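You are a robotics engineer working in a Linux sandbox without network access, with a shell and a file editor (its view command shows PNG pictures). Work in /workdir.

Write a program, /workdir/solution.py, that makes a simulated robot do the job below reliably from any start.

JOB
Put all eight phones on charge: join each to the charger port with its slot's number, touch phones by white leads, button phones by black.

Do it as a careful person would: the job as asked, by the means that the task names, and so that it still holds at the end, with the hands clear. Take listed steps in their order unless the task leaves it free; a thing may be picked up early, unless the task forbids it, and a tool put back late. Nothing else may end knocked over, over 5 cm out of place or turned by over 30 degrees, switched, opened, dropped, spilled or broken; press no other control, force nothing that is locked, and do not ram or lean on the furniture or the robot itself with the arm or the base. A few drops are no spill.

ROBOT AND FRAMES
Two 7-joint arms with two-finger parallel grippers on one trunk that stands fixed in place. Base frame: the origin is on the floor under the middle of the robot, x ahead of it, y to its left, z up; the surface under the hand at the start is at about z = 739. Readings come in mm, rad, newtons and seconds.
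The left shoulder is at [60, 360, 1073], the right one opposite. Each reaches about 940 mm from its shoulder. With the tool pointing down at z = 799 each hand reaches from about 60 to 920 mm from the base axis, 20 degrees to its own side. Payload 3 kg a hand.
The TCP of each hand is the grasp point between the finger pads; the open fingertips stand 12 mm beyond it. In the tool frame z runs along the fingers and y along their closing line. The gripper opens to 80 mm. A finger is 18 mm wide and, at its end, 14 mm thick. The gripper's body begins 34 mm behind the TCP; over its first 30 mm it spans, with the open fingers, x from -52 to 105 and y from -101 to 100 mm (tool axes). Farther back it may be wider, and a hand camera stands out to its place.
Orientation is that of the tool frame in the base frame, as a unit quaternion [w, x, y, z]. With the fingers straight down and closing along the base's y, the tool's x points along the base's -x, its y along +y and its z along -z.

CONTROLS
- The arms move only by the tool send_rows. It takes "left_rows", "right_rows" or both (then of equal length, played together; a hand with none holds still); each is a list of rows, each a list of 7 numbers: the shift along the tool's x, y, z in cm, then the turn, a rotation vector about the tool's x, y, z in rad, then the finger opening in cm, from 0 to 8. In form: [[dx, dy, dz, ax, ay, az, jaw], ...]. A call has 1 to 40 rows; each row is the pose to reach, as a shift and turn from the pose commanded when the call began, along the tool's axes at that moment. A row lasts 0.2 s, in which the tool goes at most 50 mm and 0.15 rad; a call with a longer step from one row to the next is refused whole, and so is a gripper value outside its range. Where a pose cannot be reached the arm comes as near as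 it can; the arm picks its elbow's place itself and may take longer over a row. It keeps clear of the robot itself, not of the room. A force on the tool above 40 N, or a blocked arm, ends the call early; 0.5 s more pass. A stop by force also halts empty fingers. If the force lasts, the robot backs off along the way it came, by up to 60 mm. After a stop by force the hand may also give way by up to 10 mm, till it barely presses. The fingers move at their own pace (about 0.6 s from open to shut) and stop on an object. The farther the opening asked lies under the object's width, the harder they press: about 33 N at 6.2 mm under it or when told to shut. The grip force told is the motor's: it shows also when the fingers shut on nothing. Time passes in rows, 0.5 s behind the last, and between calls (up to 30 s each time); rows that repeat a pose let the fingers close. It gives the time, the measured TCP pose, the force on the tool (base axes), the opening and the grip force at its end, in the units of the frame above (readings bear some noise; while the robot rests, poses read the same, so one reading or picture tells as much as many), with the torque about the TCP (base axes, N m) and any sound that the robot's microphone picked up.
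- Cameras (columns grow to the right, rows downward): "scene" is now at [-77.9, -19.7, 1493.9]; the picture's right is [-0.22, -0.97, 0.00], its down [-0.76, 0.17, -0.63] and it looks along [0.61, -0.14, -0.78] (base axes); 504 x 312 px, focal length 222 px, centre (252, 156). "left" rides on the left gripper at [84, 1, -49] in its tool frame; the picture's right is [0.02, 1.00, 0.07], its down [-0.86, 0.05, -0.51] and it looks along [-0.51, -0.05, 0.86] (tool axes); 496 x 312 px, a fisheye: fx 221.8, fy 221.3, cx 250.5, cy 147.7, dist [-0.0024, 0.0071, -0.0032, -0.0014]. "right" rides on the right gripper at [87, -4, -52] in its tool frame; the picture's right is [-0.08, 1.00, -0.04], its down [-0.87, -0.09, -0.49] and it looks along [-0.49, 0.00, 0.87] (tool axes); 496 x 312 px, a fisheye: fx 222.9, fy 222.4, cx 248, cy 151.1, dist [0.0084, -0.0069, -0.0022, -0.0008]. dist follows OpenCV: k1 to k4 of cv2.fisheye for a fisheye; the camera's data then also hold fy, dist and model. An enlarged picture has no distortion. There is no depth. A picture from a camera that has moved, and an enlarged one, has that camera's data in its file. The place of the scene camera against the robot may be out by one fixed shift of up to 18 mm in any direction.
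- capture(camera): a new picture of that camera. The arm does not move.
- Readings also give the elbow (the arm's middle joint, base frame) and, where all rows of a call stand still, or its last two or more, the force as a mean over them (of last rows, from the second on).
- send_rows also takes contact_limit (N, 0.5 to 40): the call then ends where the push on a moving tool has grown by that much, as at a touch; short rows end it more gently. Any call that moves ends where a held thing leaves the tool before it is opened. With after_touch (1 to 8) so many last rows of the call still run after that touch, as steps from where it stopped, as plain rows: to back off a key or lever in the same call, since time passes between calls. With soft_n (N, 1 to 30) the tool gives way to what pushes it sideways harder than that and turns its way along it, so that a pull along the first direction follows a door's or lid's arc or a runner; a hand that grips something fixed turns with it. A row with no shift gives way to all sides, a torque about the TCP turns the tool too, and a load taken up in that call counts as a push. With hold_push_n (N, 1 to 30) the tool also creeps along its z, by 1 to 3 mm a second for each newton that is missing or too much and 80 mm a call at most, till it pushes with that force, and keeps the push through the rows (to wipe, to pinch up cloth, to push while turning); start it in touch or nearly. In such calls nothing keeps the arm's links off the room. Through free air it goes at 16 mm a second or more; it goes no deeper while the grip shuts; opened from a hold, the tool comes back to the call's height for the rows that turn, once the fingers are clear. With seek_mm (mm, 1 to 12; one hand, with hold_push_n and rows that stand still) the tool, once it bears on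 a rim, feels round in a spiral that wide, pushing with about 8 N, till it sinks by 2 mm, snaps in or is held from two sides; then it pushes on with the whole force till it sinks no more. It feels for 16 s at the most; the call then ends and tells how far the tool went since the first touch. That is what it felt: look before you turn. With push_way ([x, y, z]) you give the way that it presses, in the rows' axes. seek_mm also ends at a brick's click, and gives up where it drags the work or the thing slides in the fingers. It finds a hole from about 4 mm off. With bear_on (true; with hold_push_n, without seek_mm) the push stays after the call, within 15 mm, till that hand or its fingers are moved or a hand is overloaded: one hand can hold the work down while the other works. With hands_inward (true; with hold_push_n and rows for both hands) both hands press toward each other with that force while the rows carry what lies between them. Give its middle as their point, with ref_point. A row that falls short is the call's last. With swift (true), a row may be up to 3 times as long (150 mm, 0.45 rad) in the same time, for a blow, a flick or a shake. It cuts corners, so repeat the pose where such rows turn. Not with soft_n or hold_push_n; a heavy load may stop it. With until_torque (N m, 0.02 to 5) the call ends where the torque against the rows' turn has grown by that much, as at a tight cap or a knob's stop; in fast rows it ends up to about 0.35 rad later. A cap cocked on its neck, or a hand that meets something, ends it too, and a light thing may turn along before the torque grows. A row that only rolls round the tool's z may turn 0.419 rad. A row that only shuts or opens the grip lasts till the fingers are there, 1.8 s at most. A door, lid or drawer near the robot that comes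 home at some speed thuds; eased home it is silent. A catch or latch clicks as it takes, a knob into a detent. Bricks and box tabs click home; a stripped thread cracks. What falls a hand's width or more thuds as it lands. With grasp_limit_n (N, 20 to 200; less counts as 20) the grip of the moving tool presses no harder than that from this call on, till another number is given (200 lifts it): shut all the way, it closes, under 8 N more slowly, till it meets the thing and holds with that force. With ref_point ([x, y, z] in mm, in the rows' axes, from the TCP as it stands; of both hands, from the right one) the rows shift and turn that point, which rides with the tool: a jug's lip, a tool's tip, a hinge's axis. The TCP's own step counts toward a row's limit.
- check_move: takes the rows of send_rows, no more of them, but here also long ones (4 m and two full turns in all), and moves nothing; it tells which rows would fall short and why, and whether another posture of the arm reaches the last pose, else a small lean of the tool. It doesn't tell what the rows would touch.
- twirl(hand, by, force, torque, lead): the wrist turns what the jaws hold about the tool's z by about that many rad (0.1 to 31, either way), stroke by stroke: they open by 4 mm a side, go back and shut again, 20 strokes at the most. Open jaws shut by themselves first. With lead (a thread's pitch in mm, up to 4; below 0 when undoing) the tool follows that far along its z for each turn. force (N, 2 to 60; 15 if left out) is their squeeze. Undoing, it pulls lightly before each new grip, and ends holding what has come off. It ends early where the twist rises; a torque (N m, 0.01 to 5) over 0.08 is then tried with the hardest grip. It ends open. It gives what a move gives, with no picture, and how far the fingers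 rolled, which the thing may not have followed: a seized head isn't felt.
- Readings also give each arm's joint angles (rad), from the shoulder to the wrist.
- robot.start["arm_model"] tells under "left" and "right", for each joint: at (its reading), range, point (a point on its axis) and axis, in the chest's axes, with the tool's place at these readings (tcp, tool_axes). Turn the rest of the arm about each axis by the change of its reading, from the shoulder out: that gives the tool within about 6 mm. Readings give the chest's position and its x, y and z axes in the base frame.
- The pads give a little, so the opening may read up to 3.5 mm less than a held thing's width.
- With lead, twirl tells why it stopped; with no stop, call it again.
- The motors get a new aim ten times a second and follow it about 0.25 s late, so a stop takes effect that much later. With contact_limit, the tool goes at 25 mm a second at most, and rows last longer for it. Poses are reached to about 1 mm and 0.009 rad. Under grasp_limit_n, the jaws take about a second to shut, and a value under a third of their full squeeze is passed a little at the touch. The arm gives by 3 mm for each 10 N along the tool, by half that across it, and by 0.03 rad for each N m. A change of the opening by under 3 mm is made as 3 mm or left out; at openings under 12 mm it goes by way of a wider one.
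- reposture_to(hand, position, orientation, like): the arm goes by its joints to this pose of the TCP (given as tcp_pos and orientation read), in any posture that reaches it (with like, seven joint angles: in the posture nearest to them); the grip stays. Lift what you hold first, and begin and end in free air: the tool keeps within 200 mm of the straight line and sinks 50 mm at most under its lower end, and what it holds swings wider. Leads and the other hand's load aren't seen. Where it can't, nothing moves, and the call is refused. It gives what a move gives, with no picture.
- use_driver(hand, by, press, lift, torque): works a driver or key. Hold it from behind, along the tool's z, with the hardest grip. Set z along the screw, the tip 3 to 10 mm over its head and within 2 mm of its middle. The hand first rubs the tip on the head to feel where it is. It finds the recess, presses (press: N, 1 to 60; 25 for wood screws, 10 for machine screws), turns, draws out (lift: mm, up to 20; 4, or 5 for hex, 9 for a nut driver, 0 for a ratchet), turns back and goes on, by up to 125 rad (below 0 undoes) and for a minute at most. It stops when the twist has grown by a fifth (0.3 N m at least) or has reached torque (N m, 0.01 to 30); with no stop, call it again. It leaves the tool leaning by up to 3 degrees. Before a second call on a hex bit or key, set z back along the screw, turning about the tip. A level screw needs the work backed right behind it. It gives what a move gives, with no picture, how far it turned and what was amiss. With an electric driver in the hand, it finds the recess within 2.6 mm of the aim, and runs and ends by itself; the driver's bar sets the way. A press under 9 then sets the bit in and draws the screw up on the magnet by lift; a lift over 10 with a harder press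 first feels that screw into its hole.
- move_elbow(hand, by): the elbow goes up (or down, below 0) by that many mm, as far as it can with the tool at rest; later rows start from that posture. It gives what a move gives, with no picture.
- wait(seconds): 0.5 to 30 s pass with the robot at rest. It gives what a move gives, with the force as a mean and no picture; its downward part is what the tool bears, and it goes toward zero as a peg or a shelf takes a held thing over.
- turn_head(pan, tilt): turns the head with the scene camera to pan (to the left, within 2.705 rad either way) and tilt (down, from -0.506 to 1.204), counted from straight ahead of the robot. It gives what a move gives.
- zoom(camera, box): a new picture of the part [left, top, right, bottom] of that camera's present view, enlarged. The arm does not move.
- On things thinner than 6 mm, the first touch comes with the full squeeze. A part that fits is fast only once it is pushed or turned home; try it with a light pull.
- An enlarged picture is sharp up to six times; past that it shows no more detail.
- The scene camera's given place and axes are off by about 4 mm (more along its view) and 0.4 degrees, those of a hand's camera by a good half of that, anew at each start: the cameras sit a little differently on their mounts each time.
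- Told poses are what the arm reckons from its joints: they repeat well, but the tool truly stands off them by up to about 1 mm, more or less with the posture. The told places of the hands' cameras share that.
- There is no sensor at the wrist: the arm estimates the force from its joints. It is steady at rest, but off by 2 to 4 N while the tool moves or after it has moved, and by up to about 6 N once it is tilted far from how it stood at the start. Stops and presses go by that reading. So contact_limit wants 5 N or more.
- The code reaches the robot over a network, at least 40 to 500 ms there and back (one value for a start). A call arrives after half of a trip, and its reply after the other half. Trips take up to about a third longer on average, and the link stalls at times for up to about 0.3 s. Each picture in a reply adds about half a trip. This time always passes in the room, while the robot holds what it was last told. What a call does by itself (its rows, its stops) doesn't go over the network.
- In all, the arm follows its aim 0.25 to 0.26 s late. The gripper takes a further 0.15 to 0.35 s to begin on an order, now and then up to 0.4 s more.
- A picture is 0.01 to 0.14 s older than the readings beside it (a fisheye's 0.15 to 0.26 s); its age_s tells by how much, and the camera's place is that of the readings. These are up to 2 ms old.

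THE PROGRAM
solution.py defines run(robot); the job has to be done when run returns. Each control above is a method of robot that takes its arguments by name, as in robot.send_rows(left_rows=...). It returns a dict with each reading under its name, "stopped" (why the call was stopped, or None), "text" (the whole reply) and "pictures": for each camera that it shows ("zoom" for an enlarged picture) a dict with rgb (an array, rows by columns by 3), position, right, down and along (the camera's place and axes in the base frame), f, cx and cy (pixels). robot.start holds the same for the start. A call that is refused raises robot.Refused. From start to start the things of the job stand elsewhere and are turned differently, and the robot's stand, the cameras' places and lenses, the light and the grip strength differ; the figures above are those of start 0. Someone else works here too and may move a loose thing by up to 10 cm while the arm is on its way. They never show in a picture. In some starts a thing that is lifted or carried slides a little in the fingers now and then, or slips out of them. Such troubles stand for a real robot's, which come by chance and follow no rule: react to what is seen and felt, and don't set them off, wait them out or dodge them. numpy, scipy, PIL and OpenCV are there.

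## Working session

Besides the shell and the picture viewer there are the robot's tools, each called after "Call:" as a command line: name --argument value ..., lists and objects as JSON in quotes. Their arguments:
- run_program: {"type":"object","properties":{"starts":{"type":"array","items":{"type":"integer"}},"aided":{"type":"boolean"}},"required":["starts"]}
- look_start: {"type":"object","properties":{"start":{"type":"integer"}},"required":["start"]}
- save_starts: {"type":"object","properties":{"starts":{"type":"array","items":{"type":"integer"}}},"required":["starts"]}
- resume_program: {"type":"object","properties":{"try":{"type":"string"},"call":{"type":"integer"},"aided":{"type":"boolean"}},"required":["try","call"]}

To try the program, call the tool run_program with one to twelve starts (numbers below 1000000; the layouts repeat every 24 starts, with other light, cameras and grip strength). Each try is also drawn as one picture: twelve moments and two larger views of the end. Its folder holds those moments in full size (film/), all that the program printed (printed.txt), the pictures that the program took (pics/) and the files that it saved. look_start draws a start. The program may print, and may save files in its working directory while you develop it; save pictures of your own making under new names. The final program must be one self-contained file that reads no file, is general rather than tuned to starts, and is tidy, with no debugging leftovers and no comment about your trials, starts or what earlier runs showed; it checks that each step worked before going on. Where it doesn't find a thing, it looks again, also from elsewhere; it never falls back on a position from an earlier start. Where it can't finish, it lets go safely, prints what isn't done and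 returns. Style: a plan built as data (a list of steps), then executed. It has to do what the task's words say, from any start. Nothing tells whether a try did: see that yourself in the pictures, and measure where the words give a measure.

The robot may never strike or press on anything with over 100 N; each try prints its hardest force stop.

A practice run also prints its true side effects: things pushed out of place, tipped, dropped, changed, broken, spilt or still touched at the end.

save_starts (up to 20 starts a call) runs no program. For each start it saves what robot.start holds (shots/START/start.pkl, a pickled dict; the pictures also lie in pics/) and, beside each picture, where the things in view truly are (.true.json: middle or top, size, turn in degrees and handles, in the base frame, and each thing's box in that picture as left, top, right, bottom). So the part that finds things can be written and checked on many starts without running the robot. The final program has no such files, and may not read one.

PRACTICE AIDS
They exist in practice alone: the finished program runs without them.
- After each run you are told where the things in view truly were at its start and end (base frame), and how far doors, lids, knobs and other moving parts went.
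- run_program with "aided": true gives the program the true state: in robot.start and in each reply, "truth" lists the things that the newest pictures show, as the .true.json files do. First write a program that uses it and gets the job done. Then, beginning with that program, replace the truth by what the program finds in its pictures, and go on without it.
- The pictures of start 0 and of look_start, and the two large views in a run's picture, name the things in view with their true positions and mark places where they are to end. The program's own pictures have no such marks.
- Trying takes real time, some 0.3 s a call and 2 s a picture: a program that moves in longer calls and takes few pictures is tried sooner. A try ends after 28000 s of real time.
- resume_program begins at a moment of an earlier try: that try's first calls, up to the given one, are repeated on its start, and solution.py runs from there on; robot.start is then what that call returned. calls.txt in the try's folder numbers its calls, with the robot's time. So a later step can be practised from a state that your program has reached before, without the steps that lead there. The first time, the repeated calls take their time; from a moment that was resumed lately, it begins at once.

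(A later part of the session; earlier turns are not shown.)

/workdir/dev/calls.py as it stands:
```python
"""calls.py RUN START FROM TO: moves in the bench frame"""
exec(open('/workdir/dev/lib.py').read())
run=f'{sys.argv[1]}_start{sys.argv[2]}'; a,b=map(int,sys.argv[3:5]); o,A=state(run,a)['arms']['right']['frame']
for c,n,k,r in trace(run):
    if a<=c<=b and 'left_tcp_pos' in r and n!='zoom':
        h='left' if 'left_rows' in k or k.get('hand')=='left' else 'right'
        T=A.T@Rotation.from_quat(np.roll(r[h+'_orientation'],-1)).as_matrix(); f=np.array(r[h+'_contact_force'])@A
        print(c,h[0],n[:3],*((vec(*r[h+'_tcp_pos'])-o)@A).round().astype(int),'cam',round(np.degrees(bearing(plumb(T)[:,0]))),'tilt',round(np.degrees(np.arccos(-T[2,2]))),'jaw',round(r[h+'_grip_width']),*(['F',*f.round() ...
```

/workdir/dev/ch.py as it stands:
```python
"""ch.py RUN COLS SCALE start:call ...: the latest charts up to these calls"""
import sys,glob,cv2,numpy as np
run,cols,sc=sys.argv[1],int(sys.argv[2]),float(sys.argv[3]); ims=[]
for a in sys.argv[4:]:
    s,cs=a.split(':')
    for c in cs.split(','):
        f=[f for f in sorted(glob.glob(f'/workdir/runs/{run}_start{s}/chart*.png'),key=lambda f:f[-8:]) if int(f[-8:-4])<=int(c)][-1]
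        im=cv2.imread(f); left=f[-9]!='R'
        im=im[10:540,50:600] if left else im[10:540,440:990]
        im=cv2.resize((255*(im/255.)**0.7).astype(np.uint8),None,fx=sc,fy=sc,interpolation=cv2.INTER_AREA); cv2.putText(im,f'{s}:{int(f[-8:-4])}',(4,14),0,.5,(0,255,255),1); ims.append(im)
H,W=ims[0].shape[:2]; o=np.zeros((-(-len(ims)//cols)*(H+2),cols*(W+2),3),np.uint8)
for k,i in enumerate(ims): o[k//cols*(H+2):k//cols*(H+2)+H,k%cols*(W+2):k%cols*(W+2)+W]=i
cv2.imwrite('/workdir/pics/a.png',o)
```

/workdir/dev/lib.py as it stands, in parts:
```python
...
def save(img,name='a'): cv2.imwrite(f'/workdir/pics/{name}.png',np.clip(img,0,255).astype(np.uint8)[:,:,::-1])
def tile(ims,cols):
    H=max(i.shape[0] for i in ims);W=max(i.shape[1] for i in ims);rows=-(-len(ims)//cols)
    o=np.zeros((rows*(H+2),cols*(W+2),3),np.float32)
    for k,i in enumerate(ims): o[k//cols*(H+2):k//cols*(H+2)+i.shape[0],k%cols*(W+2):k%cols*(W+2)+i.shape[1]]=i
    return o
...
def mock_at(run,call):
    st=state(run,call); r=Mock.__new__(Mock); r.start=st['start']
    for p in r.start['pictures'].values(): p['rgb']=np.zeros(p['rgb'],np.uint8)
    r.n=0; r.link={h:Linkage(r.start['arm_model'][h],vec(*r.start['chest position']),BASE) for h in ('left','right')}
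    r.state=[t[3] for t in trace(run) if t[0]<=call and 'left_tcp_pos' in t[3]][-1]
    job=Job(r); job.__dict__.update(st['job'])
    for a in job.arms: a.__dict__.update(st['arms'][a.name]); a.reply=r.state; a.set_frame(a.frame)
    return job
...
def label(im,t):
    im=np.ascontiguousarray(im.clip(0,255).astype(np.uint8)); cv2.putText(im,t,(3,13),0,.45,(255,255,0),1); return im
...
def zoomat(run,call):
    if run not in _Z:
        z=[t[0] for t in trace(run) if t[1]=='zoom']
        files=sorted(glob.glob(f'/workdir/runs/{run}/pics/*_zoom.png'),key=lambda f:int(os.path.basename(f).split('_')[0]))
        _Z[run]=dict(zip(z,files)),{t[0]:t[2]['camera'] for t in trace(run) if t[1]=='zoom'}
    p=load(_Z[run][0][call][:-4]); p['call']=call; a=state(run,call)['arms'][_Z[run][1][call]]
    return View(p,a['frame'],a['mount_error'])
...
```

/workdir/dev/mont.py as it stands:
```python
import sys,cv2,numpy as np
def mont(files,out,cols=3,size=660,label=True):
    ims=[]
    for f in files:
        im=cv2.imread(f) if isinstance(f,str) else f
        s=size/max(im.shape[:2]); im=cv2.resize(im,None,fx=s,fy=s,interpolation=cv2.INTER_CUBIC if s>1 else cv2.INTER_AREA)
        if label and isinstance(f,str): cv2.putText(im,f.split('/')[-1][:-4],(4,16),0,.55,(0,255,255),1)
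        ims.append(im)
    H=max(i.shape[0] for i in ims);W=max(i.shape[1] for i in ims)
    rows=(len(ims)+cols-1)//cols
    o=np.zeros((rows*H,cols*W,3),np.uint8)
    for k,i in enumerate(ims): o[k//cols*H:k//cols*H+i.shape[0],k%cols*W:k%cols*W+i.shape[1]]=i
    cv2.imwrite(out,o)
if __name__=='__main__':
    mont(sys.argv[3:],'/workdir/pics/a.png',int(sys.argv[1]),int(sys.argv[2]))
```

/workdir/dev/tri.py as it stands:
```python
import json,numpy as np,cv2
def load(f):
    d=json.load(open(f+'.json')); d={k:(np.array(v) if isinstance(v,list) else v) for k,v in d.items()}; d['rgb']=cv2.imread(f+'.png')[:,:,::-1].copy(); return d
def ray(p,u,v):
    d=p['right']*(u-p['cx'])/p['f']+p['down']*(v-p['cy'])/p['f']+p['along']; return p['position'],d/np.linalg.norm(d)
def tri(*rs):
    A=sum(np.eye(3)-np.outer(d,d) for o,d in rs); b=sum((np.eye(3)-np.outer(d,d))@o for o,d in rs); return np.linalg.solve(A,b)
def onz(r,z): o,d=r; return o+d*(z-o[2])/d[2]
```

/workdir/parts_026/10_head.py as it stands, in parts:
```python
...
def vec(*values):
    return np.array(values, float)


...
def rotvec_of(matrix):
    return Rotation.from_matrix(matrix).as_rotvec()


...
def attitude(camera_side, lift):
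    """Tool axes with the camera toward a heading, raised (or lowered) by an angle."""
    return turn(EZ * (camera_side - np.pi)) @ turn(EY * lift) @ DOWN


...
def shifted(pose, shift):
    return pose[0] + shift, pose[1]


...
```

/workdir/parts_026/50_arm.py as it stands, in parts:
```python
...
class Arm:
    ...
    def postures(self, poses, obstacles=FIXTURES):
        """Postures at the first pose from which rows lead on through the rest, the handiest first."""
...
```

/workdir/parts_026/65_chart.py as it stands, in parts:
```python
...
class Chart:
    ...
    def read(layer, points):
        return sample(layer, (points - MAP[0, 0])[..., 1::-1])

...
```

```bash
cd /workdir && cat dev/t_fit4.py; echo ------; cat dev/lib.py; echo ------; cat dev/sub.py; ls dev; ls runs | tail -15
```

```text
exec(open('/workdir/dev/lib.py').read())
from multiprocessing import Pool
note=lambda *a:None
S=pickle.load(open('dev/set026.pkl','rb'))
CFG={}
def edge_fit(self, edges, blur):
    blur = 1.5 ** round(np.log(np.clip(max(blur,CFG['b']*self.sc), 1, 12)) / np.log(1.5))
    ends = self.pixels(edges)
    run = ends[..., 1:, :] - ends[..., :1, :]
    across = unit(run[..., ::-1] * (1, -1)) * blur
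    along = ends[..., :1, :] + run * vec(0.125, 0.375, 0.625, 0.875)[:, None]
    sides = [np.sqrt(self.at_pixels(along + way * across, blur)) for way in (-1, 1)]
    d=sides[0] - sides[1]
    step = np.linalg.norm(d.mean(-2), axis=-1); K=CFG['K']
    if CFG.get('o'):
        m=sides[0]+sides[1]; L=np.linalg.norm(run[...,0,:],axis=-1)/4
        K=K+CFG['o']*np.linalg.norm(d-d.mean(-2,keepdims=True),axis=-1).mean(-1)
    if CFG.get('q') and self.diff:
        far=[np.linalg.norm(np.sqrt(self.at_pixels(along + 2*way * across, blur)).mean(-2)-10,axis=-1) for way in (-1,1)]
        K=K+CFG['q']*np.minimum(*far)
    return step**CFG['p'] / (step**CFG['p'] + K**CFG['p'])
View.edge_fit=edge_fit
import inspect
src=open('parts/40_view.py').read(); src=src[src.index('def fit_outline'):src.index('def charger_pattern')].replace('0.01 * np.sum(tries ** 2, 1)','(tries**2)@CFG["W"]')
exec(src)
def err(f,t,k): return np.linalg.norm(f[0]+k.pin*f[1][:,0]-t[0]-k.pin*t[1][:,0]),np.degrees(rotvec_of(t[1].T@f[1])[1])
def work(a):
    cfg,(run,c0,c1,t0,t1,held)=a; CFG.clear(); CFG.update(cfg)
    *views,w,found,pose,lim=pk(run,'fit',c0)[1]; k=KINDS[w]
    for v,v.diff in zip(views,(0,1)): v.sc=v.scale(pose[0])
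    CFG['W']=vec(cfg.get('w1',.05),.01,.01,.01,.01,.03)
    f1,s1=fit_plug(views[:1],k,pose,vec(11,3.5,cfg.get('z1',0),lim[3],0,.1))
    CFG['W']=vec(.01,.01,cfg['w'],.01,cfg['w'],.01)
    f,sc=fit_plug(views,k,f1,vec(cfg.get('x2',2.5),.3,12,0,.6,.01),views[1:])
    if held:
        t=nested(t0,held); e1=np.linalg.norm(views[0].pixels(f1[0])-views[0].pixels(t[0]))/views[0].sc
        if e1>1.5: print(f' own {run[9:]}:{c0} {e1:.1f}',end='',flush=True)
    return (*err(f,nested(t0,held or IN_HAND),k),sc,held is not None)
if __name__=='__main__':
  S=[s for s in S if pk(s[0],'fit',s[1])[1][2]!=9.5][::int(sys.argv[1])]
  with Pool(2) as p:
    for a in sys.argv[2:]:
        cfg=eval(f'dict({a})'); R=np.array(p.map(work,[(cfg,s) for s in S])); lab=R[:,3]>0
        gross=(R[:,0]>np.where(lab,3,6))|(abs(R[:,1])>np.where(lab,10,14))
        print(a,'n',len(R),'gross',gross[lab].sum(),gross[~lab].sum(),'fine',np.median(R[lab&~gross,0]).round(2),np.percentile(abs(R[lab&~gross,1]),[50,90]),'score',np.percentile(R[~gross,2],[2,50]),np.percentile(R[gross,2],[50,98]),flush=True)
        if gross.sum()<14: print('   ',' '.join(f'{s[0][9:]}:{s[1]}' for s,g in zip(S,gross) if g))
------
import glob,sys,json,os,time,pickle
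for _f in sorted(glob.glob('/workdir/parts/*.py')): exec(compile(open(_f).read(),_f,'exec'))
sys.path.insert(0,'/workdir/dev')
from tri import load
from mont import mont
np.set_printoptions(precision=2,suppress=True,linewidth=170)
def save(img,name='a'): cv2.imwrite(f'/workdir/pics/{name}.png',np.clip(img,0,255).astype(np.uint8)[:,:,::-1])
def tile(ims,cols):
    H=max(i.shape[0] for i in ims);W=max(i.shape[1] for i in ims);rows=-(-len(ims)//cols)
    o=np.zeros((rows*(H+2),cols*(W+2),3),np.float32)
    for k,i in enumerate(ims): o[k//cols*(H+2):k//cols*(H+2)+i.shape[0],k%cols*(W+2):k%cols*(W+2)+i.shape[1]]=i
    return o
def picof(run,call):
    calls=[l.split() for l in open(f'{run}/calls.txt')]
    z=[int(c[0]) for c in calls if len(c)>3 and c[3]=='zoom']
    files=sorted(glob.glob(f'{run}/pics/*_zoom.png'),key=lambda f:int(os.path.basename(f).split('_')[0]))
    z=z[len(z)-len(files):]
    return load(files[z.index(call)][:-4])
def px(p,s=1): return (int(round((519-p[1])*s)),int(round((329-p[0])*s)))
def draw(chart,plugs=(),lines=(),layer=None):
    im=np.ascontiguousarray(np.clip((chart.image if layer is None else np.dstack([layer]*3))[::-1,::-1],0,255).astype(np.uint8))
    for l in lines:
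        for p in l: cv2.circle(im,px(p),1,(0,255,255),-1)
    for p in plugs:
        c=(255,0,0) if p.kind is CHARGER_PLUG else (0,255,0)
        cv2.line(im,px(p.at(-24)),px(p.at(0)),c,1);cv2.circle(im,px(p.at(p.kind.pin)),2,c,-1)
        cv2.putText(im,f'{p.likeness:.2f}',px(p.place+vec(12,20,0)),0,.4,c,1)
    return im
def charts(s,r='012'):
    run=f'runs/{r}_start{s}';d=pickle.load(open(run+'/frames.pkl','rb'))
    return {n:Chart([View(picof(run,k),d[n][0],d[n][1]) for k in d[n][2]]) for n in d}
KINDS={16:CHARGER_PLUG,12:PHONE_PLUGS['white'],10:PHONE_PLUGS['black'],9.5:PHONE_PLUGS['black'],12.4:PHONE_PLUGS['white']}
def asview(d):
    v=View.__new__(View); v.__dict__.update(d); v.blurred={}; return v
def overlay(v,edges,s=1,col=(0,255,0)):
    im=cv2.resize(np.ascontiguousarray(v.picture['rgb']),None,fx=s,fy=s,interpolation=cv2.INTER_CUBIC)
    for a,b in (v.pixels(edges)+.5)*s-.5: cv2.line(im,tuple(int(x*16) for x in a),tuple(int(x*16) for x in b),col,1,cv2.LINE_AA,4)
    return im
def fits(run):
    for f in sorted(glob.glob(run+'/fit*.pkl'),key=lambda f:int(f.split('fit')[-1][:-4])):
        d,w,pose=pickle.load(open(f,'rb'))[:3]; yield asview(d),KINDS[w],pose
class Mock:
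    class Refused(Exception): pass
    def __init__(s,n):
        s.start=pickle.load(open(f'/workdir/shots/{n}/start.pkl','rb')); s.state=dict(s.start); s.n=0
        s.link={h:Linkage(s.start['arm_model'][h],vec(*s.start['chest position']),BASE) for h in ('left','right')}
    def put(s,h,q):
        p,T=[a[0] for a in s.link[h].forward(np.array(q)[None])[:2]]
        s.state=dict(s.state,**{h+'_joint angles':list(q),h+'_tcp_pos':p,h+'_orientation':np.roll(Rotation.from_matrix(T).as_quat(),1)},stopped=None,text=''); s.n+=1; return s.state
    def reposture_to(s,hand,position,orientation,like): return s.put(hand,like)
    def send_rows(s,**k):
        h='left' if 'left_rows' in k else 'right'; q=np.array(s.state[h+'_joint angles'])[None]; p,T=[a[0] for a in s.link[h].forward(q)[:2]]; ok=True
        for r in np.array(k[h+'_rows']): q,g=s.link[h].inverse(q,p+T@r[:3]*10,T@turn(r[3:6]),5); ok&=g[0]
        r=s.put(h,q[0]); r['text']='' if ok else 'out of reach'; return r
def mock(n):
    r=Mock(n); L,R=Arm(r,'left'),Arm(r,'right'); L.other,R.other=R,L
    d=pickle.load(open(f'/workdir/runs/012_start{n}/frames.pkl','rb'))
    for a in (L,R): a.set_frame(d[a.name][0]); a.swing(PARKED)
    return L,R
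def trace(run):
    out=[];f=open(f'/workdir/runs/{run}/trace.pkl','rb')
    while True:
        try: out.append(pickle.load(f))
        except EOFError: return out
def state(run,call):
    import re
    n=max(k for k in (int(re.findall(r'state(\d+)',f)[0]) for f in glob.glob(f'/workdir/runs/{run}/state*.pkl')) if k<=call)
    return pickle.load(open(f'/workdir/runs/{run}/state{n}.pkl','rb'))
def mock_at(run,call):
    st=state(run,call); r=Mock.__new__(Mock); r.start=st['start']
    for p in r.start['pictures'].values(): p['rgb']=np.zeros(p['rgb'],np.uint8)
    r.n=0; r.link={h:Linkage(r.start['arm_model'][h],vec(*r.start['chest position']),BASE) for h in ('left','right')}
    r.state=[t[3] for t in trace(run) if t[0]<=call and 'left_tcp_pos' in t[3]][-1]
    job=Job(r); job.__dict__.update(st['job'])
    for a in job.arms: a.__dict__.update(st['arms'][a.name]); a.reply=r.state; a.set_frame(a.frame)
    return job
Mock.check_move=lambda s,**k: {'text':'all'}
KINDS[12.5]=PHONE_PLUGS['white']
def plug_over(v,kind,pose,s=1):
    e=plug_edges(kind,((v.place-pose[0])@pose[1])[None])[0]@pose[1].T+pose[0]; return overlay(v,e,s)
def oldfits(run):
    for f in sorted(glob.glob(f'/workdir/runs/{run}/fit*.pkl'),key=lambda f:int(f.split('fit')[-1][:-4])):
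        d,w,found,pose,lim=pickle.load(open(f,'rb')); yield asview(d),KINDS[w],found,pose,lim
import re
def pk(run,name,call):
    n=max(k for k in (int(re.findall(name+r'(\d+)',f)[0]) for f in glob.glob(f'/workdir/runs/{run}/{name}*.pkl')) if k<=call)
    return n,[asview(t) if isinstance(t,dict) else t for t in pickle.load(open(f'/workdir/runs/{run}/{name}{n}.pkl','rb'))]
def crop(im,v,point,r,size=240,s=1,g=0.7):
    c=(v.pixels(point)+.5)*s-.5; k=size/(2*r*v.scale(point)*s)
    return 255*(cv2.warpAffine(im,np.array([[k,0,size/2-k*c[0]],[0,k,size/2-k*c[1]]]),(size,size),flags=cv2.INTER_LINEAR)/255.)**g
def label(im,t):
    im=np.ascontiguousarray(im.clip(0,255).astype(np.uint8)); cv2.putText(im,t,(3,13),0,.45,(255,255,0),1); return im
def plug_over(v,kind,pose,s=1,whole=True):
    e=plug_edges(kind,((v.place-pose[0])@pose[1])[None],whole)[0]@pose[1].T+pose[0]; return overlay(v,e,s)
_Z={}
def zoomat(run,call):
    if run not in _Z:
        z=[t[0] for t in trace(run) if t[1]=='zoom']
        files=sorted(glob.glob(f'/workdir/runs/{run}/pics/*_zoom.png'),key=lambda f:int(os.path.basename(f).split('_')[0]))
        _Z[run]=dict(zip(z,files)),{t[0]:t[2]['camera'] for t in trace(run) if t[1]=='zoom'}
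    p=load(_Z[run][0][call][:-4]); p['call']=call; a=state(run,call)['arms'][_Z[run][1][call]]
    return View(p,a['frame'],a['mount_error'])
def chartat(run,call): return Chart([zoomat(run,c) for c in range(call-4,call+1)])
------
def sub(f,*pairs):
    s=open('/workdir/parts/'+f).read()
    for a,b in zip(pairs[::2],pairs[1::2]):
        assert s.count(a)==1,(f,a,s.count(a)); s=s.replace(a,b)
    open('/workdir/parts/'+f,'w').write(s)
def between(f,a,b,new):
    s=open('/workdir/parts/'+f).read(); assert s.count(a)==1,(a,s.count(a)); i=s.index(a); j=s.index(b,i+1) if b else len(s)
    open('/workdir/parts/'+f,'w').write(s[:i]+new+s[j:])
af.py
base.py
bkin.py
calls.py
ch.py
chk.py
end.py
fitstat.py
fv.py
ins.py
kin.py
land.py
last.sh
lg.py
lib.py
mk.py
mkset.py
mont.py
own.py
plan.py
plugs.pkl
reach.py
set026.pkl
sh.py
show.py
sub.py
sum.py
sv.py
swings.pkl
t1.py
t_collect.py
t_cover.py
t_cross.py
t_elbow.py
t_fit2.py
t_fit3.py
t_fit4.py
t_gap.py
t_meet.py
t_mouth.py
t_one.py
t_way.py
t_x.py
tri.py
x_anew.py
x_close.py
x_two.py
025_start22
025_start23
025_start8
026_start26
026_start32
026_start38
026_start39
026_start40
026_start41
026_start42
026_start43
026_start44
026_start45
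026_start46
026_start47
```

```bash
cd /workdir && head -c 3000 runs/026_start46/log.txt; ls runs/026_start46 | head -30; ls runs/026_start46/pics | head -40
```

```text
[0 0s] STEP clear_view
[2 6s] STEP find_station
[3 6s] STEP calibrate
[24 34s] setback the left hand sees too little of the station
[24 34s] STEP calibrate
[46 64s] setback the left hand sees too little of the station
[46 64s] STEP calibrate
[68 94s] setback the left hand sees too little of the station
[68 94s] STEP calibrate
[90 126s] setback the left hand sees too little of the station
[90 126s] STEP calibrate
[112 156s] setback the left hand sees too little of the station
[112 156s] STEP calibrate
[134 186s] setback the left hand sees too little of the station
calls.txt
film
film.png
log.txt
pics
printed.txt
solution.py
state112.pkl
state2.pkl
state24.pkl
state3.pkl
state46.pkl
state68.pkl
state90.pkl
trace.pkl
000_left.json
000_left.png
000_right.json
000_right.png
000_scene.json
000_scene.png
004_zoom.json
004_zoom.png
008_zoom.json
008_zoom.png
013_zoom.json
013_zoom.png
016_zoom.json
016_zoom.png
017_zoom.json
017_zoom.png
018_zoom.json
018_zoom.png
020_zoom.json
020_zoom.png
021_zoom.json
021_zoom.png
022_zoom.json
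022_zoom.png
025_zoom.json
025_zoom.png
026_zoom.json
026_zoom.png
027_zoom.json
027_zoom.png
029_zoom.json
029_zoom.png
035_zoom.json
035_zoom.png
040_zoom.json
040_zoom.png
042_zoom.json
042_zoom.png
043_zoom.json
043_zoom.png
```

```bash
cd /workdir && head -26 runs/026_start46/calls.txt | cut -c1-150; python - <<'E'
exec(open('/workdir/dev/lib.py').read())
fs=sorted(glob.glob('runs/026_start46/pics/*_zoom.png'))[:6]
ims=[label(cv2.resize(cv2.imread(f)[:,:,::-1],(400,300)),os.path.basename(f)) for f in fs]
save(tile(ims,3))
E
```

```text
1 3.0 s reposture_to
2 5.6 s reposture_to
3 5.7 s zoom
4 9.5 s reposture_to
5 11.4 s reposture_to
6 11.6 s zoom
7 14.6 s reposture_to
8 17.6 s reposture_to
9 20.1 s reposture_to
10 20.2 s zoom
11 22.9 s reposture_to
12 23.1 s zoom
13 23.3 s zoom
14 23.5 s zoom
15 25.9 s reposture_to
16 26.1 s zoom
17 26.3 s zoom
18 26.5 s zoom
19 30.2 s reposture_to
20 30.4 s zoom
21 30.6 s zoom
22 30.8 s zoom
23 33.5 s reposture_to
24 33.7 s zoom
25 36.3 s reposture_to
26 40.4 s reposture_to
```

View /workdir/pics/a.png

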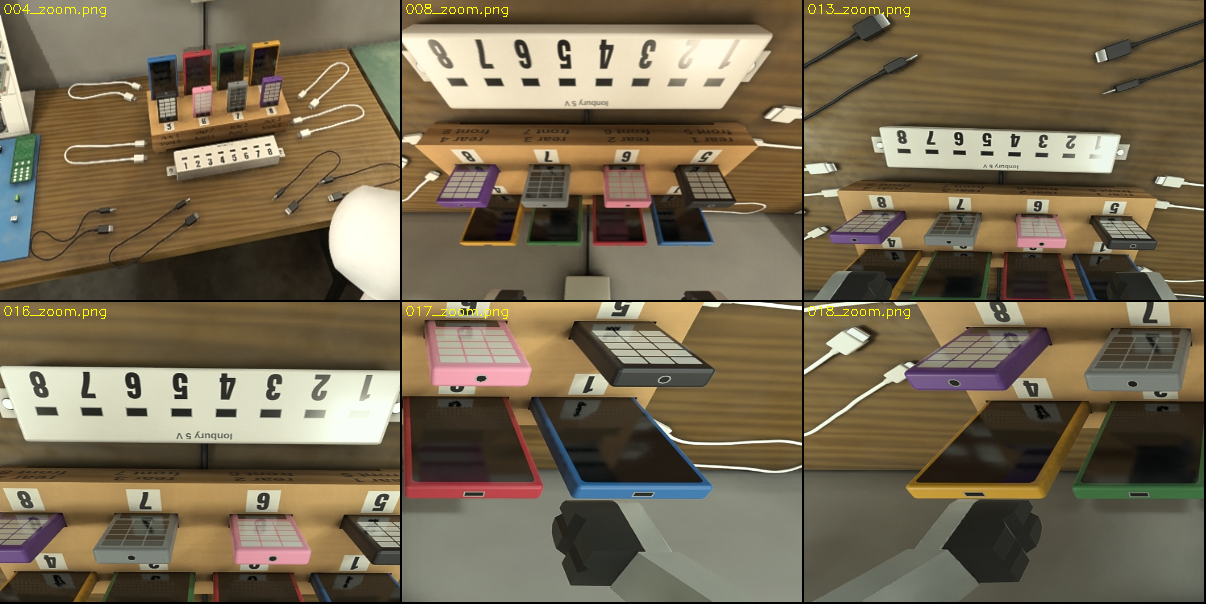

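```bash
cd /workdir && python - <<'E'
exec(open('/workdir/dev/lib.py').read())
for run in ['026_start46','025_start22','026_start38','026_start44','026_start47','026_start39','026_start41']:
    job=mock_at(run,3)
    print(run,job.left.frame[0],np.degrees(rotvec_of(job.left.frame[1])[2]).round(1))
    for arm in job.arms:
        stands = [(vec(20, 0, 290), attitude(np.pi, 0.2)), (vec(60, 0, 260), attitude(np.pi, 0)),
              (vec(110, 0, 270), attitude(arm.side * 1.9, 0.3)),
              (vec(110, 0, 270), attitude(-arm.side * 1.9, 0.3)),
              (vec(30, 0, 250), attitude(np.pi, -0.6))]
        print('  ',arm.name,[[len(arm.postures([shifted(s,vec(0,arm.side*d,0))])) for s in stands] for d in (0,50,100)])
E
grep -n "calibrated" runs/026_start*/log.txt | awk 'NR%2==0' | cut -c1-80; grep -n "calibrated" runs/025_start22/log.txt | cut -c1-80
```

```text
026_start46 [ 519.75 -246.3   739.  ] -3.0
   left [[0, 0, 0, 0, 11], [20, 19, 0, 16, 12], [19, 15, 0, 13, 13]]
   right [[20, 20, 20, 20, 20], [20, 20, 19, 19, 20], [20, 20, 20, 19, 20]]
025_start22 [ 475.2  -113.76  739.  ] -6.0
   left [[15, 17, 20, 16, 16], [20, 17, 17, 14, 20], [20, 18, 20, 15, 20]]
   right [[20, 20, 20, 20, 20], [20, 20, 20, 20, 20], [20, 17, 20, 18, 20]]
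026_start38 [458. -92. 739.] 0.0
   left [[16, 17, 17, 16, 20], [20, 20, 19, 17, 19], [20, 18, 20, 14, 18]]
   right [[20, 20, 20, 20, 20], [20, 20, 20, 20, 20], [20, 20, 20, 19, 20]]
026_start44 [479. -56. 739.] 0.0
   left [[19, 20, 14, 17, 20], [20, 20, 19, 16, 20], [20, 19, 20, 15, 20]]
   right [[20, 20, 20, 17, 20], [20, 20, 20, 18, 20], [20, 20, 20, 17, 20]]
026_start47 [509.46 -58.52 739.  ] 3.0
   left [[18, 17, 17, 16, 20], [20, 20, 17, 16, 20], [20, 20, 20, 15, 20]]
   right [[20, 20, 19, 17, 20], [20, 20, 20, 16, 20], [20, 18, 20, 15, 20]]
026_start39 [396.87 -88.45 739.  ] 3.0
   left [[18, 19, 17, 20, 18], [20, 20, 18, 20, 20], [20, 20, 20, 19, 18]]
   right [[20, 20, 20, 20, 20], [20, 20, 20, 19, 20], [20, 19, 20, 17, 20]]
026_start41 [438.12 -92.7  739.  ] 6.0
   left [[19, 19, 16, 20, 18], [20, 20, 18, 20, 18], [20, 20, 20, 15, 17]]
   right [[20, 20, 20, 20, 20], [20, 20, 20, 19, 20], [20, 20, 20, 20, 20]]
runs/026_start26/log.txt:5:[39 50s] calibrated 116 0.28 2 [ 0.02  0.07  0.09 -0.
runs/026_start32/log.txt:5:[39 46s] calibrated 120 0.21 2 [-0.02 -0.07 -0.03  0.
runs/026_start38/log.txt:5:[39 49s] calibrated 115 0.34 4 [ 0.03 -0.03 -0.03 -0.
runs/026_start39/log.txt:5:[39 52s] calibrated 118 0.10 0 [ 0.03  0.02  0.07 -0.
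runs/026_start40/log.txt:5:[30 34s] calibrated 81 0.18 4 [-0.03 -0.15  0.04  0.6
runs/026_start41/log.txt:5:[39 51s] calibrated 119 0.30 2 [-0.07 -0.07  0.06  0.
runs/026_start42/log.txt:5:[34 37s] calibrated 99 0.22 2 [ 0.04 -0.15  0.02  0.2
runs/026_start43/log.txt:5:[39 53s] calibrated 121 0.19 2 [ 0.04  0.07  0.2  -0.
runs/026_start44/log.txt:5:[39 42s] calibrated 111 0.19 3 [-0.04  0.31  0.19 -0.
runs/026_start45/log.txt:5:[39 59s] calibrated 124 0.09 0 [ 0.01  0.04  0.15 -0.
runs/026_start47/log.txt:5:[39 44s] calibrated 114 0.23 8 [ 0.09  0.15 -0.3  -0.
4:[39 48s] calibrated 120 0.17 4 [ 0.91  1.   -3.73 -0.32  2.05 -1.51 -1.34  0.3
5:[39 48s] calibrated 121 0.17 0 [-0.03 -0.05  0.    0.32  2.14 -1.44 -1.33  0.3
```

```bash
cd /workdir && cat dev/lg.py | head -20; python dev/lg.py 026 38 590 760 'reach|move_lead|HEARD|plugs|SETBACK|closed|touch|CROSSED|NOROOM|STOP|FORCE' | cut -c1-200 | head -50
```

```text
"""lg.py RUN START FROM TO [regex]: the log, compact"""
import sys,re
run,s,a,b=sys.argv[1:5]; pat=sys.argv[5] if sys.argv[5:] else '^(?!fit|partners|plans)'
for l in open(f'/workdir/runs/{run}_start{s}/log.txt'):
    m=re.match(r'\[(\d+) (\d+)s\] +(.*)',l)
    if m and int(a)<=int(m.group(1))<=int(b) and re.search(pat,m.group(3)):
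        x=re.sub(r'(-?\d{2,})\.\d*',lambda k:str(round(float(k.group(0)))),m.group(3)); x=re.sub(r'([1-9]\.\d)\d',r'\1',x)
        print(m.group(1),re.sub(r' +',' ',x).replace('[ ','[').replace(' ]',']')[:200])
591 plugs [(16, -44, -195, 82, 7, 0.96), (9.5, -25, -207, 101, -89, 0.95)]
593 reach right black 16 [-51 -243 5.0] 79 hold 48 3.1 0 to [-85 162 12]
593 move_lead right black 16 
596 touch 0.50 [-0.28 3.7 0.6]
598 closed right None 1.9 34 [0.32 2.7 -0.1]
627 plugs []
634 plugs []
635 HEARD reposture_to thud
642 plugs []
651 plugs []
659 plugs []
666 plugs []
666 SETBACK no black lead could be laid ready
674 plugs []
681 plugs []
689 plugs []
698 plugs []
706 plugs []
713 plugs []
713 SETBACK no black lead could be laid ready
721 plugs []
728 plugs []
736 plugs []
745 plugs []
753 plugs []
760 plugs []
760 SETBACK no black lead could be laid ready
```

```bash
cd /workdir && python dev/calls.py 026 38 596 636 | cut -c1-170; cat runs/026_start38/printed.txt | tail -5; python dev/ch.py 026 3 0.55 38:590,627,634
```

```text
596 r sen -51 -243 12 cam -101 tilt 0 jaw 17  ['row 14']
597 r sen -51 -243 12 cam -100 tilt 0 jaw 17  
598 r sen -51 -243 12 cam -100 tilt 0 jaw 2  
599 r sen -52 -244 112 cam -100 tilt 0 jaw 2  
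600 r rep -52 -244 112 cam -101 tilt 0 jaw 2  
601 r rep -51 -244 204 cam -101 tilt 0 jaw 2  
602 r rep -51 -243 296 cam -101 tilt 0 jaw 2  
603 r rep -51 -243 388 cam -101 tilt 0 jaw 2  
604 r rep -69 -243 387 cam -95 tilt 0 jaw 2  
605 r rep -78 -121 387 cam -93 tilt 0 jaw 2  
606 r rep -85 0 387 cam -90 tilt 0 jaw 2  
607 r rep -85 0 387 cam -90 tilt 0 jaw 2  
608 r rep -85 0 313 cam -90 tilt 0 jaw 2  
609 r rep -85 54 232 cam -90 tilt 0 jaw 2  
610 r rep -84 108 152 cam -90 tilt 0 jaw 2  
611 r rep -85 162 72 cam -90 tilt 0 jaw 2  
612 r sen -85 162 28 cam -90 tilt 0 jaw 2  
613 r sen -85 162 15 cam -90 tilt 0 jaw 2  
614 r sen -85 162 15 cam -90 tilt 0 jaw 20  
615 r sen -85 162 25 cam -90 tilt 0 jaw 20  
616 r sen -85 162 25 cam -90 tilt 0 jaw 80  
617 r sen -85 162 112 cam -90 tilt 0 jaw 80  
618 r rep -111 100 229 cam -87 tilt 13 jaw 80  
619 r rep -83 -468 422 cam 158 tilt 10 jaw 80  
620 r rep -101 -559 433 cam 137 tilt 1 jaw 80  
621 l rep 1 216 390 cam 90 tilt 12 jaw 19  
628 l rep -91 728 433 cam -137 tilt 1 jaw 19  
629 r rep 0 -215 390 cam -90 tilt 12 jaw 80  
635 r rep -101 -559 433 cam 137 tilt 1 jaw 80 thud 
636 l rep 121 250 445 cam 114 tilt 20 jaw 19  
Not done: connect 5
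```

View /workdir/pics/a.png

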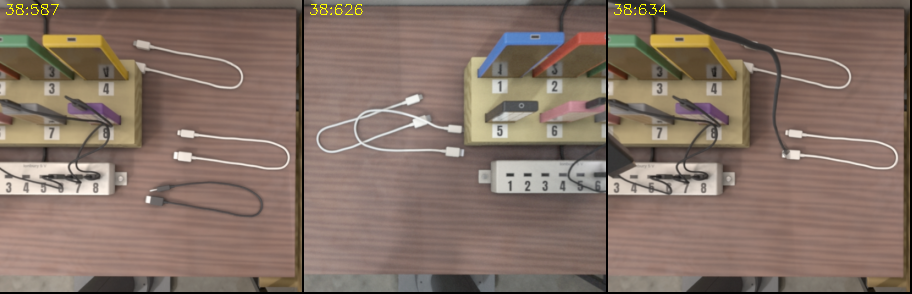

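```bash
cd /workdir && python - <<'E'
exec(open('/workdir/dev/lib.py').read())
ims=[zoomat('026_start38',c).picture['rgb'] for c in (630,631,632,633,634)]
print([i.shape for i in ims])
save(tile([255*(cv2.resize(i,(500,int(500*i.shape[0]/i.shape[1])))/255.)**.7 for i in ims],3))
E
```

```text
[(496, 496, 3), (496, 496, 3), (496, 496, 3), (496, 496, 3), (496, 496, 3)]
```

View /workdir/pics/a.png

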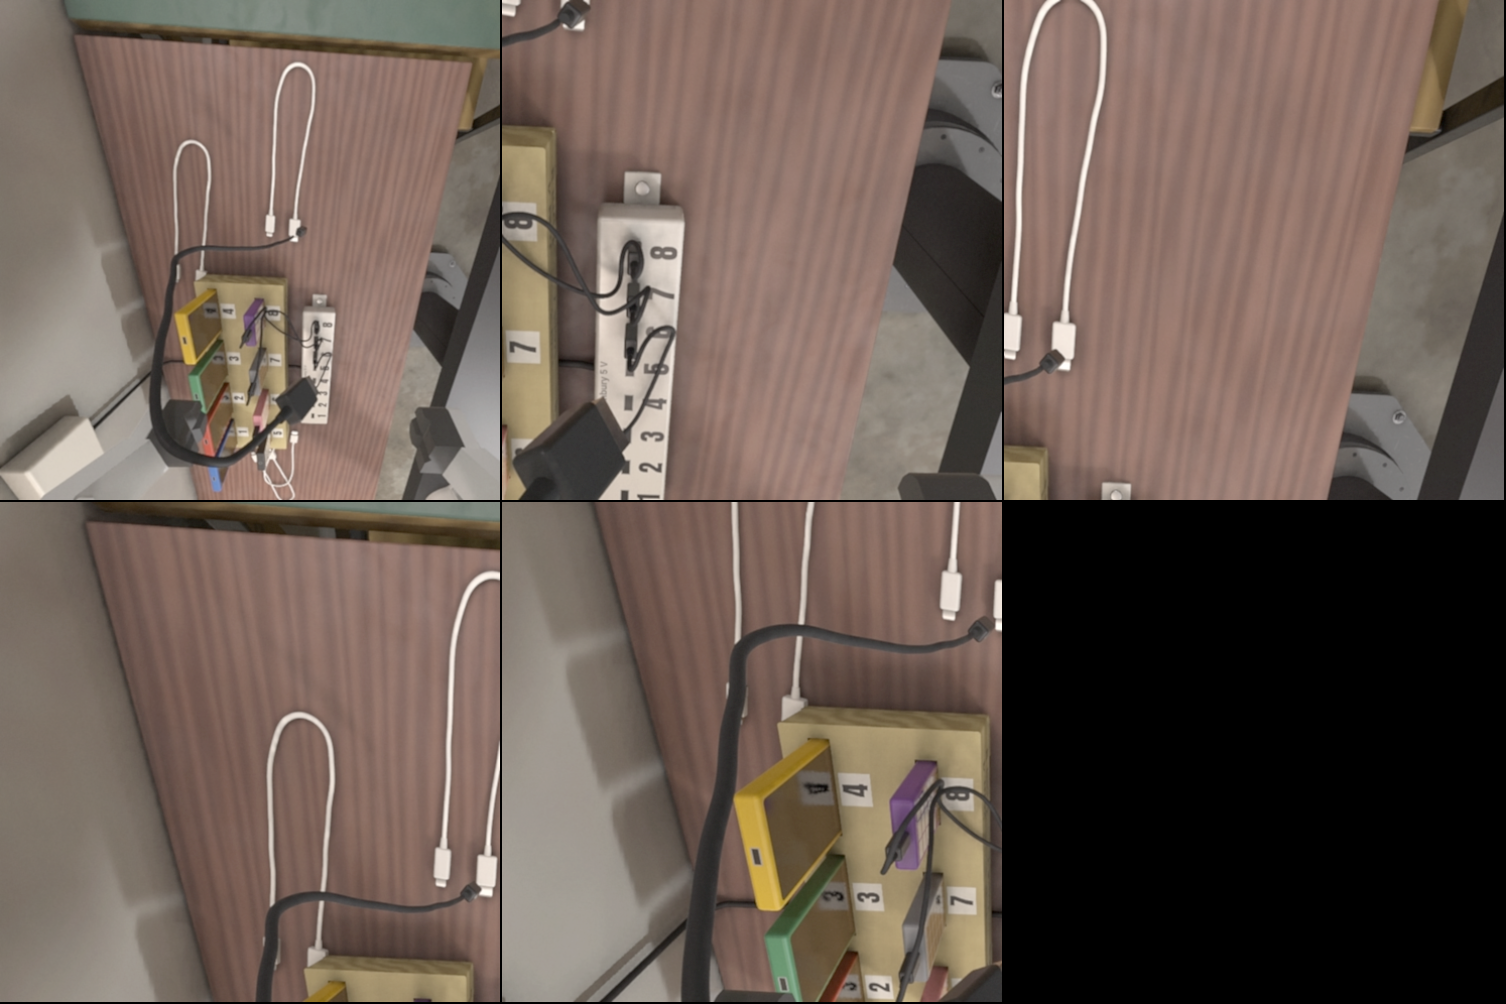

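```bash
cd /workdir && cat dev/x_close.py; cat dev/mk.py; python dev/sum.py 026 44 47 | cut -c1-1500
```

```text
def run(robot):
    robot = Counting(robot)
    job = Job(robot)
    L, R = job.arms
    job.clear_view()
    NONE = np.array([[[5000,0,0],[5001,1,1]]], float)
    def worker_in_plug(theta, roll, back=25):
        c, s = np.cos(theta), np.sin(theta)
        return vec(-back, 0, 0), turn(EX * roll) @ np.column_stack([(s, 0, -c), EY, (c, 0, s)])
    def helper_in_plug(lam, flip):
        tool = attitude(flip, lam if flip else -lam)
        corner = -6 + 3 * lam
        x = corner + 9 * np.cos(lam) + 12 * np.sin(lam) - (0 if lam < .3 else 18 * np.cos(lam) - 3.5 / np.tan(lam))
        return vec(x, 0, finger_drop(tool) - 3), tool
    for theta, roll, lam, flip in [(0.7, 0, 0, 0), (0.7, 0, 0, np.pi), (0.7, np.pi/2, 0.4, 0), (0.7, -np.pi/2, 0, 0), (0.35, 0, 0, 0)]:
        w, h = worker_in_plug(theta, roll), helper_in_plug(lam, flip)
        mid, across = unit(w[1][:, 2] + h[1][:, 2]), unit(h[1][:, 2] - w[1][:, 2])
        P = np.column_stack([unit(vec(1, 0, -1)), EY, np.cross(unit(vec(1, 0, -1)), EY)]) @ np.array([mid, across, np.cross(mid, across)])
        plug = vec(420, -30, 990), P
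        W, H = nested(plug, w), nested(plug, h)
        pre = shifted(W, -70 * W[1][:, 2] + 30 * EY)
        for a in (L, R): a.body = a.body[:23]
        qr, ql = R.postures([H], NONE), L.postures([pre, W], NONE)
        note("CASE", theta, roll, lam, flip, len(qr), len(ql), h[0])
        if not len(qr) or not len(ql): continue
        note(R.swing(qr[0]), R.joints); R.glide(jaw=14, rest=3)
        note(L.swing(ql[0]), L.joints); L.glide(jaw=26, rest=3)
        note(robot.check_move(**L.rows(in_steps([pre, W], 5, 1)[1:]))["text"][:400])
        ok = L.follow([W], pace=5, contact_limit=8)
        note(ok, L.measured()[0] - W[0], L.reply["stopped"], L.force)
        cl, rl = placed(HAND, *L.measured()), placed(HAND, *R.measured())
        d = np.linalg.norm(cl[:, None] - rl, axis=-1) - HAND[:, 3][:, None] - HAND[:, 3]
        note("gap", d.min(), d[16:, 16:].min())
        robot.capture(camera="left"); robot.capture(camera="right"); robot.zoom(camera="scene", box=[130, 60, 330, 200])
        L.follow([pre]); L.swing(PARKED); R.swing(PARKED)
"""mk.py [run call] [extra.py]: builds solution.py, with the state for a resume"""
import sys,glob,base64,re
a=sys.argv[1:]
src=''.join(open(f).read() for f in sorted(glob.glob('/workdir/parts/*.py')))
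if a and a[-1].endswith('.py'): src+='\n'+open(a.pop()).read()
if a:
    run,call=a[0],int(a[1])
    n=max(k for k in (int(re.findall(r'state(\d+)',f)[0]) for f in glob.glob(f'/workdir/runs/{run}/state*.pkl')) if k<=call)
    src=src.replace('RESUME = None',f'RESUME = ({call}, {base64.b64encode(open(f"/workdir/runs/{run}/state{n}.pkl","rb").read())!r})')
    print('state',n)
compile(src,'solution.py','exec')
open('/workdir/solution.py','w').write(src)
44 (3465s): #8@39 C P #7@210 m C P #6@387 m r C P #5@602 m C P #4@815 C r !993:NOGO s STOPPED@1031+ !1031:STOP s FORCE@1063 !1064:STOP HEARD@1065+ UNPLUG@1101+ !1108:HOLD C2 !1229:END C P #3@1402 m C4 UNPLUG@1586+ HEARD@1594+ !1595:END sm !1667:HOLD m C s !1834:END m C s !2037:GONE !2064:GONE s !2092:HOLD #2@2096 s STOPPED@2133+ HEARD@2133+ !2133:STOP s FORCE@2169+ !2170:STOP s !2208:STOP m C ROLLED@2365 REFUSED@2373 P #1@2415 m C2 ROLLED@2586 REFUSED@2595 P
47 (4816s): #8@39 C P #7@201 m r C P #6@398 m C P #5@605 m C P #4@811 m C r STOPPED@1049 r !1063:NOGO sss FORCE@1183+ s UNPLUG@1223+ !1230:fingers met somethin sss HEARD@1323+ s !1374:fingers met somethin mm ROLLED@1461 !1480:fingers met somethin s !1611:NOGO mm C2 s P #3@1912 s ROLLED@1977+ r !2062:NOGO STOPPED@2102 !2102:right arm met someth m C !2319:NOGO s REFUSED@2402 P #2@2444 mm ROLLED@2539+ C UNPLUG@2619 HEARD@2627+ !2628:END s !2666:HOLD REFUSED@2708+ r !2938:NOGO s FORCE@2987 m !3007:HOLD mmsm C !3329:NOGO r P2 #1@3425 !3472:READY !3517:READY !3563:READY !3608:READY !3652:READY !3698:READY
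```

```bash
cd /workdir && python dev/lg.py 026 44 980 1700 'reach|HEARD|plugs|SETBACK|CROSSED|NOROOM|STOP|FORCE|PUT|UNPLUG|SEATED|free end|STEP|ASKEW' | cut -c1-170 | head -90
```

```text
992 ASKEW [147 -130 170] [-0.08 -0.74 0.13]
993 SETBACK the plug does not go in
993 PUT DOWN right 12 [-80 215 0.]
1007 STEP connect 4
1018 plugs [(16, 138, 226, -78, -26, 0.92), (12, 179, 234, -77, -9, 0.96), (12, -45, 159, -111, 25, 0.95)]
1018 free end [-45 159 7.2] -111 off [35 -56 7.2]
1021 reach left white 12 [-6.6 193 7.2] 152 hold 64 0.00 0 to [-62 232 12]
1031 STOPPED send_rows stopped in row 3 (left hand): the force on the tool passed its limit at 42 N (the readings are from after the stop); the commanded pose is now the 
1031 SETBACK the hand was stopped with the lead
1035 STEP connect 4
1044 plugs [(16, 138, 226, -78, -26, 0.92), (12, 179, 235, -77, -9, 0.95), (12, -20, 153, -31, 59, 0.89)]
1044 free end [-20 153 7.3] -31 off [60 -62 7.3]
1047 reach left white 12 [-29 159 7.3] -31 hold 11 3.1 0 to [-77 282 12]
1063 FORCE [0.92 -11 -0.1]
1064 STOPPED reposture_to stopped (left hand): the force on the tool passed its limit at 42 N (the readings are from after the stop); the commanded pose is now the measur
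1064 SETBACK the hand was stopped with the lead
1064 PUT DOWN left 13 [-80 215 0.]
1065 HEARD reposture_to pop
1066 HEARD send_rows thud
1069 STEP connect 4
1080 plugs [(16, 139, 226, -78, -26, 0.92), (16, -50, 152, -140, -35, 0.87), (12, -96, 291, 115, 17, 0.98), (12, 179, 234, -77, -9, 0.95)]
1090 plugs [(16, 139, 226, -78, 2, 0.92), (16, -50, 153, -140, 3, 0.87), (12, -94, 292, 107, -3, 0.97), (12, 180, 235, -78, 3, 0.97)]
1101 plugs [(16, 37, -274, 103, -4, 0.97), (16, 126, -239, 89, 27, 0.97), (12, 78, -263, 103, -18, 0.97), (12, 167, -237, 95, 13, 0.96)]
1101 UNPLUG
1108 SETBACK the fingers do not hold what they should
1108 STEP connect 4
1120 plugs [(16, 139, 226, -78, -26, 0.92), (16, -51, 152, -140, -36, 0.87), (12, -96, 291, 115, 17, 0.98), (12, 179, 234, -77, -8, 0.95)]
1120 CROSSED [-51 152 7.3] 364 364
1123 reach left white 16 [-52 151 7.3] -140 hold -2.0 0 -0.10 to [-99 100 452]
1199 SEATED 16 (0, 0) 9.1 15 [0.03 -0.39 -9.1]
1220 plugs [(16, 138, 226, -78, -26, 0.92), (12, 179, 234, -77, -8, 0.95), (12, -44, 91, 45, 70, 0.85)]
1220 free end [-44 91 4.1] 45 off [51 -72 4.1]
1220 NOROOM 0
1220 UNPLUG
1228 HEARD send_rows pop
1229 SETBACK the lead's free end could not be taken
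1229 PUT DOWN right 3.8 [-85 120 0.]
1243 setback the lead's free end could not be taken
1243 STEP connect 4
1255 plugs [(16, 139, 226, -78, 1, 0.92), (16, -60, 33, -68, 9, 0.85), (12, 180, 235, -78, 3, 0.97), (12, -70, -26, -27, -1, 0.91)]
1257 reach left white 16 [140 224 6.8] -78 hold -2.5 3.1 0 to [-94 97 455]
1319 SEATED 16 (0, 0) 9.1 11 [0.27 -0.17 -9.1]
1340 plugs [(16, -62, 33, -67, 21, 0.88), (12, -77, 235, 117, 1, 0.99), (12, -72, -27, -30, -3, 0.94)]
1340 free end [-77 235 3.1] 117 off [2.5 20 3.1]
1343 reach left white 12 [-78 237 3.1] 117 hold -2.0 0 -0.10 to [-98 104 248]
1395 SEATED 12 (0, 0) 5.7 16 [0.38 -0.16 -5.7]
1402 STEP connect 3
1411 plugs [(16, -61, 33, -69, 9, 0.85), (12, -72, -30, -33, 37, 0.91)]
1415 reach right white 16 [-65 43 5.8] -69 hold 11 0 0.25 to [-85 222 14]
1456 plugs [(16, -91, 231, -150, 2, 0.88), (12, -137, 340, 156, 1, 0.97)]
1458 reach left white 16 [-92 230 4.9] -150 hold -2.0 0 -0.10 to [-98 102 452]
1566 SEATED 16 (1.3, 0) 8.1 16 [0.57 -0.59 -8.1]
1586 plugs [(12, -29, 148, 26, -85, 0.83)]
1586 free end [-29 148 6.2] 26 off [51 -97 6.2]
1586 NOROOM 0
1586 UNPLUG
1594 HEARD send_rows pop
1595 SETBACK the lead's free end could not be taken
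1595 PUT DOWN right 4.1 [-85 120 0.]
1609 setback the lead's free end could not be taken
1609 STEP connect 3
1619 plugs [(16, -65, -26, -98, -6, 0.78), (12, -75, -55, -35, 36, 0.89)]
1619 NOROOM 0
1622 reach left white 12 [-84 -49 6.] -35 hold 11 3.1 -0.25 to [-85 222 14]
1660 plugs [(16, -68, 229, -127, -4, 0.78), (12, -85, 215, -90, -2, 0.94)]
1662 reach left white 16 [-59 281 3.9] -29 hold 64 3.1 0 to [-85 210 12]
1667 SETBACK the fingers do not hold what they should
1671 STEP connect 3
1679 plugs [(16, -67, 229, -126, -4, 0.78), (12, -85, 215, -90, -3, 0.94)]
1681 reach left white 16 [-91 286 6.3] 15 hold 96 3.1 0 to [-85 150 12]
```

```bash
cd /workdir && python dev/ch.py 026 4 0.7 44:1016,1042,1220,1586,1825 47:2619 26:506 47:1100; python dev/lg.py 026 44 1700 2230 'reach|HEARD|plugs|SETBACK|CROSSED|NOROOM|STOP|FORCE|PUT|UNPLUG|SEATED|free end|STEP|ASKEW' | cut -c1-150 | head -60
```

```text
1713 plugs [(16, -139, 145, 141, -14, 0.94), (12, -98, 311, 138, 9, 0.98)]
1715 reach left white 16 [-141 146 6.9] 141 hold -2.0 0 -0.10 to [-99 101 452]
1774 SEATED 16 (0, 0) 8.4 11 [0.06 -0.2 -8.4]
1794 plugs [(12, -57, 125, 25, -85, 0.88)]
1794 free end [-57 125 6.3] 25 off [53 -94 6.3]
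1797 reach left white 12 [-67 121 6.3] 25 hold 11 0 0.25 to [-90 234 14]
1819 HEARD reposture_to thud
1825 plugs [(12, 31, 133, 90, 44, 0.86)]
1825 free end [31 133 3.7] 90 off [126 -112 3.7]
1825 NOROOM 0
1825 UNPLUG
1833 HEARD send_rows pop
1834 SETBACK the lead's free end could not be taken
1834 PUT DOWN right 2.7 [-85 120 0.]
1848 setback the lead's free end could not be taken
1848 STEP connect 3
1858 plugs [(16, -122, 42, -23, 53, 0.88), (16, -85, 113, -85, 89, 0.85)]
1861 reach left white 16 [-108 86 6.3] 130 hold 112 0.00 0 to [-85 270 12]
1894 plugs [(12, -60, 310, 130, 5, 0.98)]
1902 plugs [(16, -69, 337, -91, -22, 0.81), (12, -60, 311, 131, 11, 0.97)]
1905 reach left white 16 [-69 335 8.1] -91 hold -2.0 0 -0.10 to [-99 100 451]
1967 SEATED 16 (0, 0) 8.5 9.9 [0.65 -0.71 -8.5]
1986 plugs []
1993 plugs [(12, -87, 143, 162, -1, 0.81)]
1993 free end [-87 143 7.8] 162 off [23 -24 7.8]
1996 reach left white 12 [-75 95 7.8] 15 hold 88 3.1 0 to [-57 166 12]
2021 plugs []
2029 plugs [(12, -68, 199, 56, 37, 0.81)]
2029 free end [-68 199 9.1] 56 off [34 53 9.1]
2032 reach left white 12 [-67 200 9.1] 56 hold -2.0 0 -0.10 to [-100 99 246]
2037 SETBACK the plug is not where it was
2041 STEP connect 3
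2049 plugs []
2056 plugs [(12, -69, 198, 55, -12, 0.81)]
2056 free end [-69 198 9.4] 55 off [33 53 9.4]
2059 reach left white 12 [-68 200 9.4] 55 hold -2.0 0 -0.10 to [-100 98 246]
2064 SETBACK the plug is not where it was
2068 STEP connect 3
2076 plugs []
2083 plugs [(12, -69, 198, 56, 37, 0.8)]
2083 free end [-69 198 8.7] 56 off [33 53 8.7]
2087 reach left white 12 [-84 158 8.7] 144 hold 48 2.6 0 to [-89 228 12]
2092 SETBACK the fingers do not hold what they should
2096 STEP connect 2
2105 plugs [(12, -13, 193, 23, -42, 0.9)]
2112 plugs [(12, -13, 193, 15, 27, 0.96)]
2118 reach right white 12 [-23 189 5.4] 23 hold 11 0 0 to [-115 221 12]
2133 STOPPED reposture_to stopped (right hand): the held thing left the tool; the commanded pose is now the measured one
2133 HEARD reposture_to thud
2133 SETBACK the hand was stopped with the lead
2137 STEP connect 2
2146 plugs [(12, -93, 336, 153, 0, 0.96)]
2153 plugs [(12, -93, 338, 153, -3, 0.95)]
2158 reach right white 12 [-83 332 7.3] 153 hold 11 0 0 to [-115 221 12]
2169 FORCE [0.4 -6.1 -8.6]
2170 STOPPED reposture_to stopped (right hand): the held thing left the tool; the commanded pose is now the measured one
2170 HEARD reposture_to thud
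2170 SETBACK the hand was stopped with the lead
2174 STEP connect 2
2183 plugs [(12, 109, 363, 90, 16, 0.91)]
```

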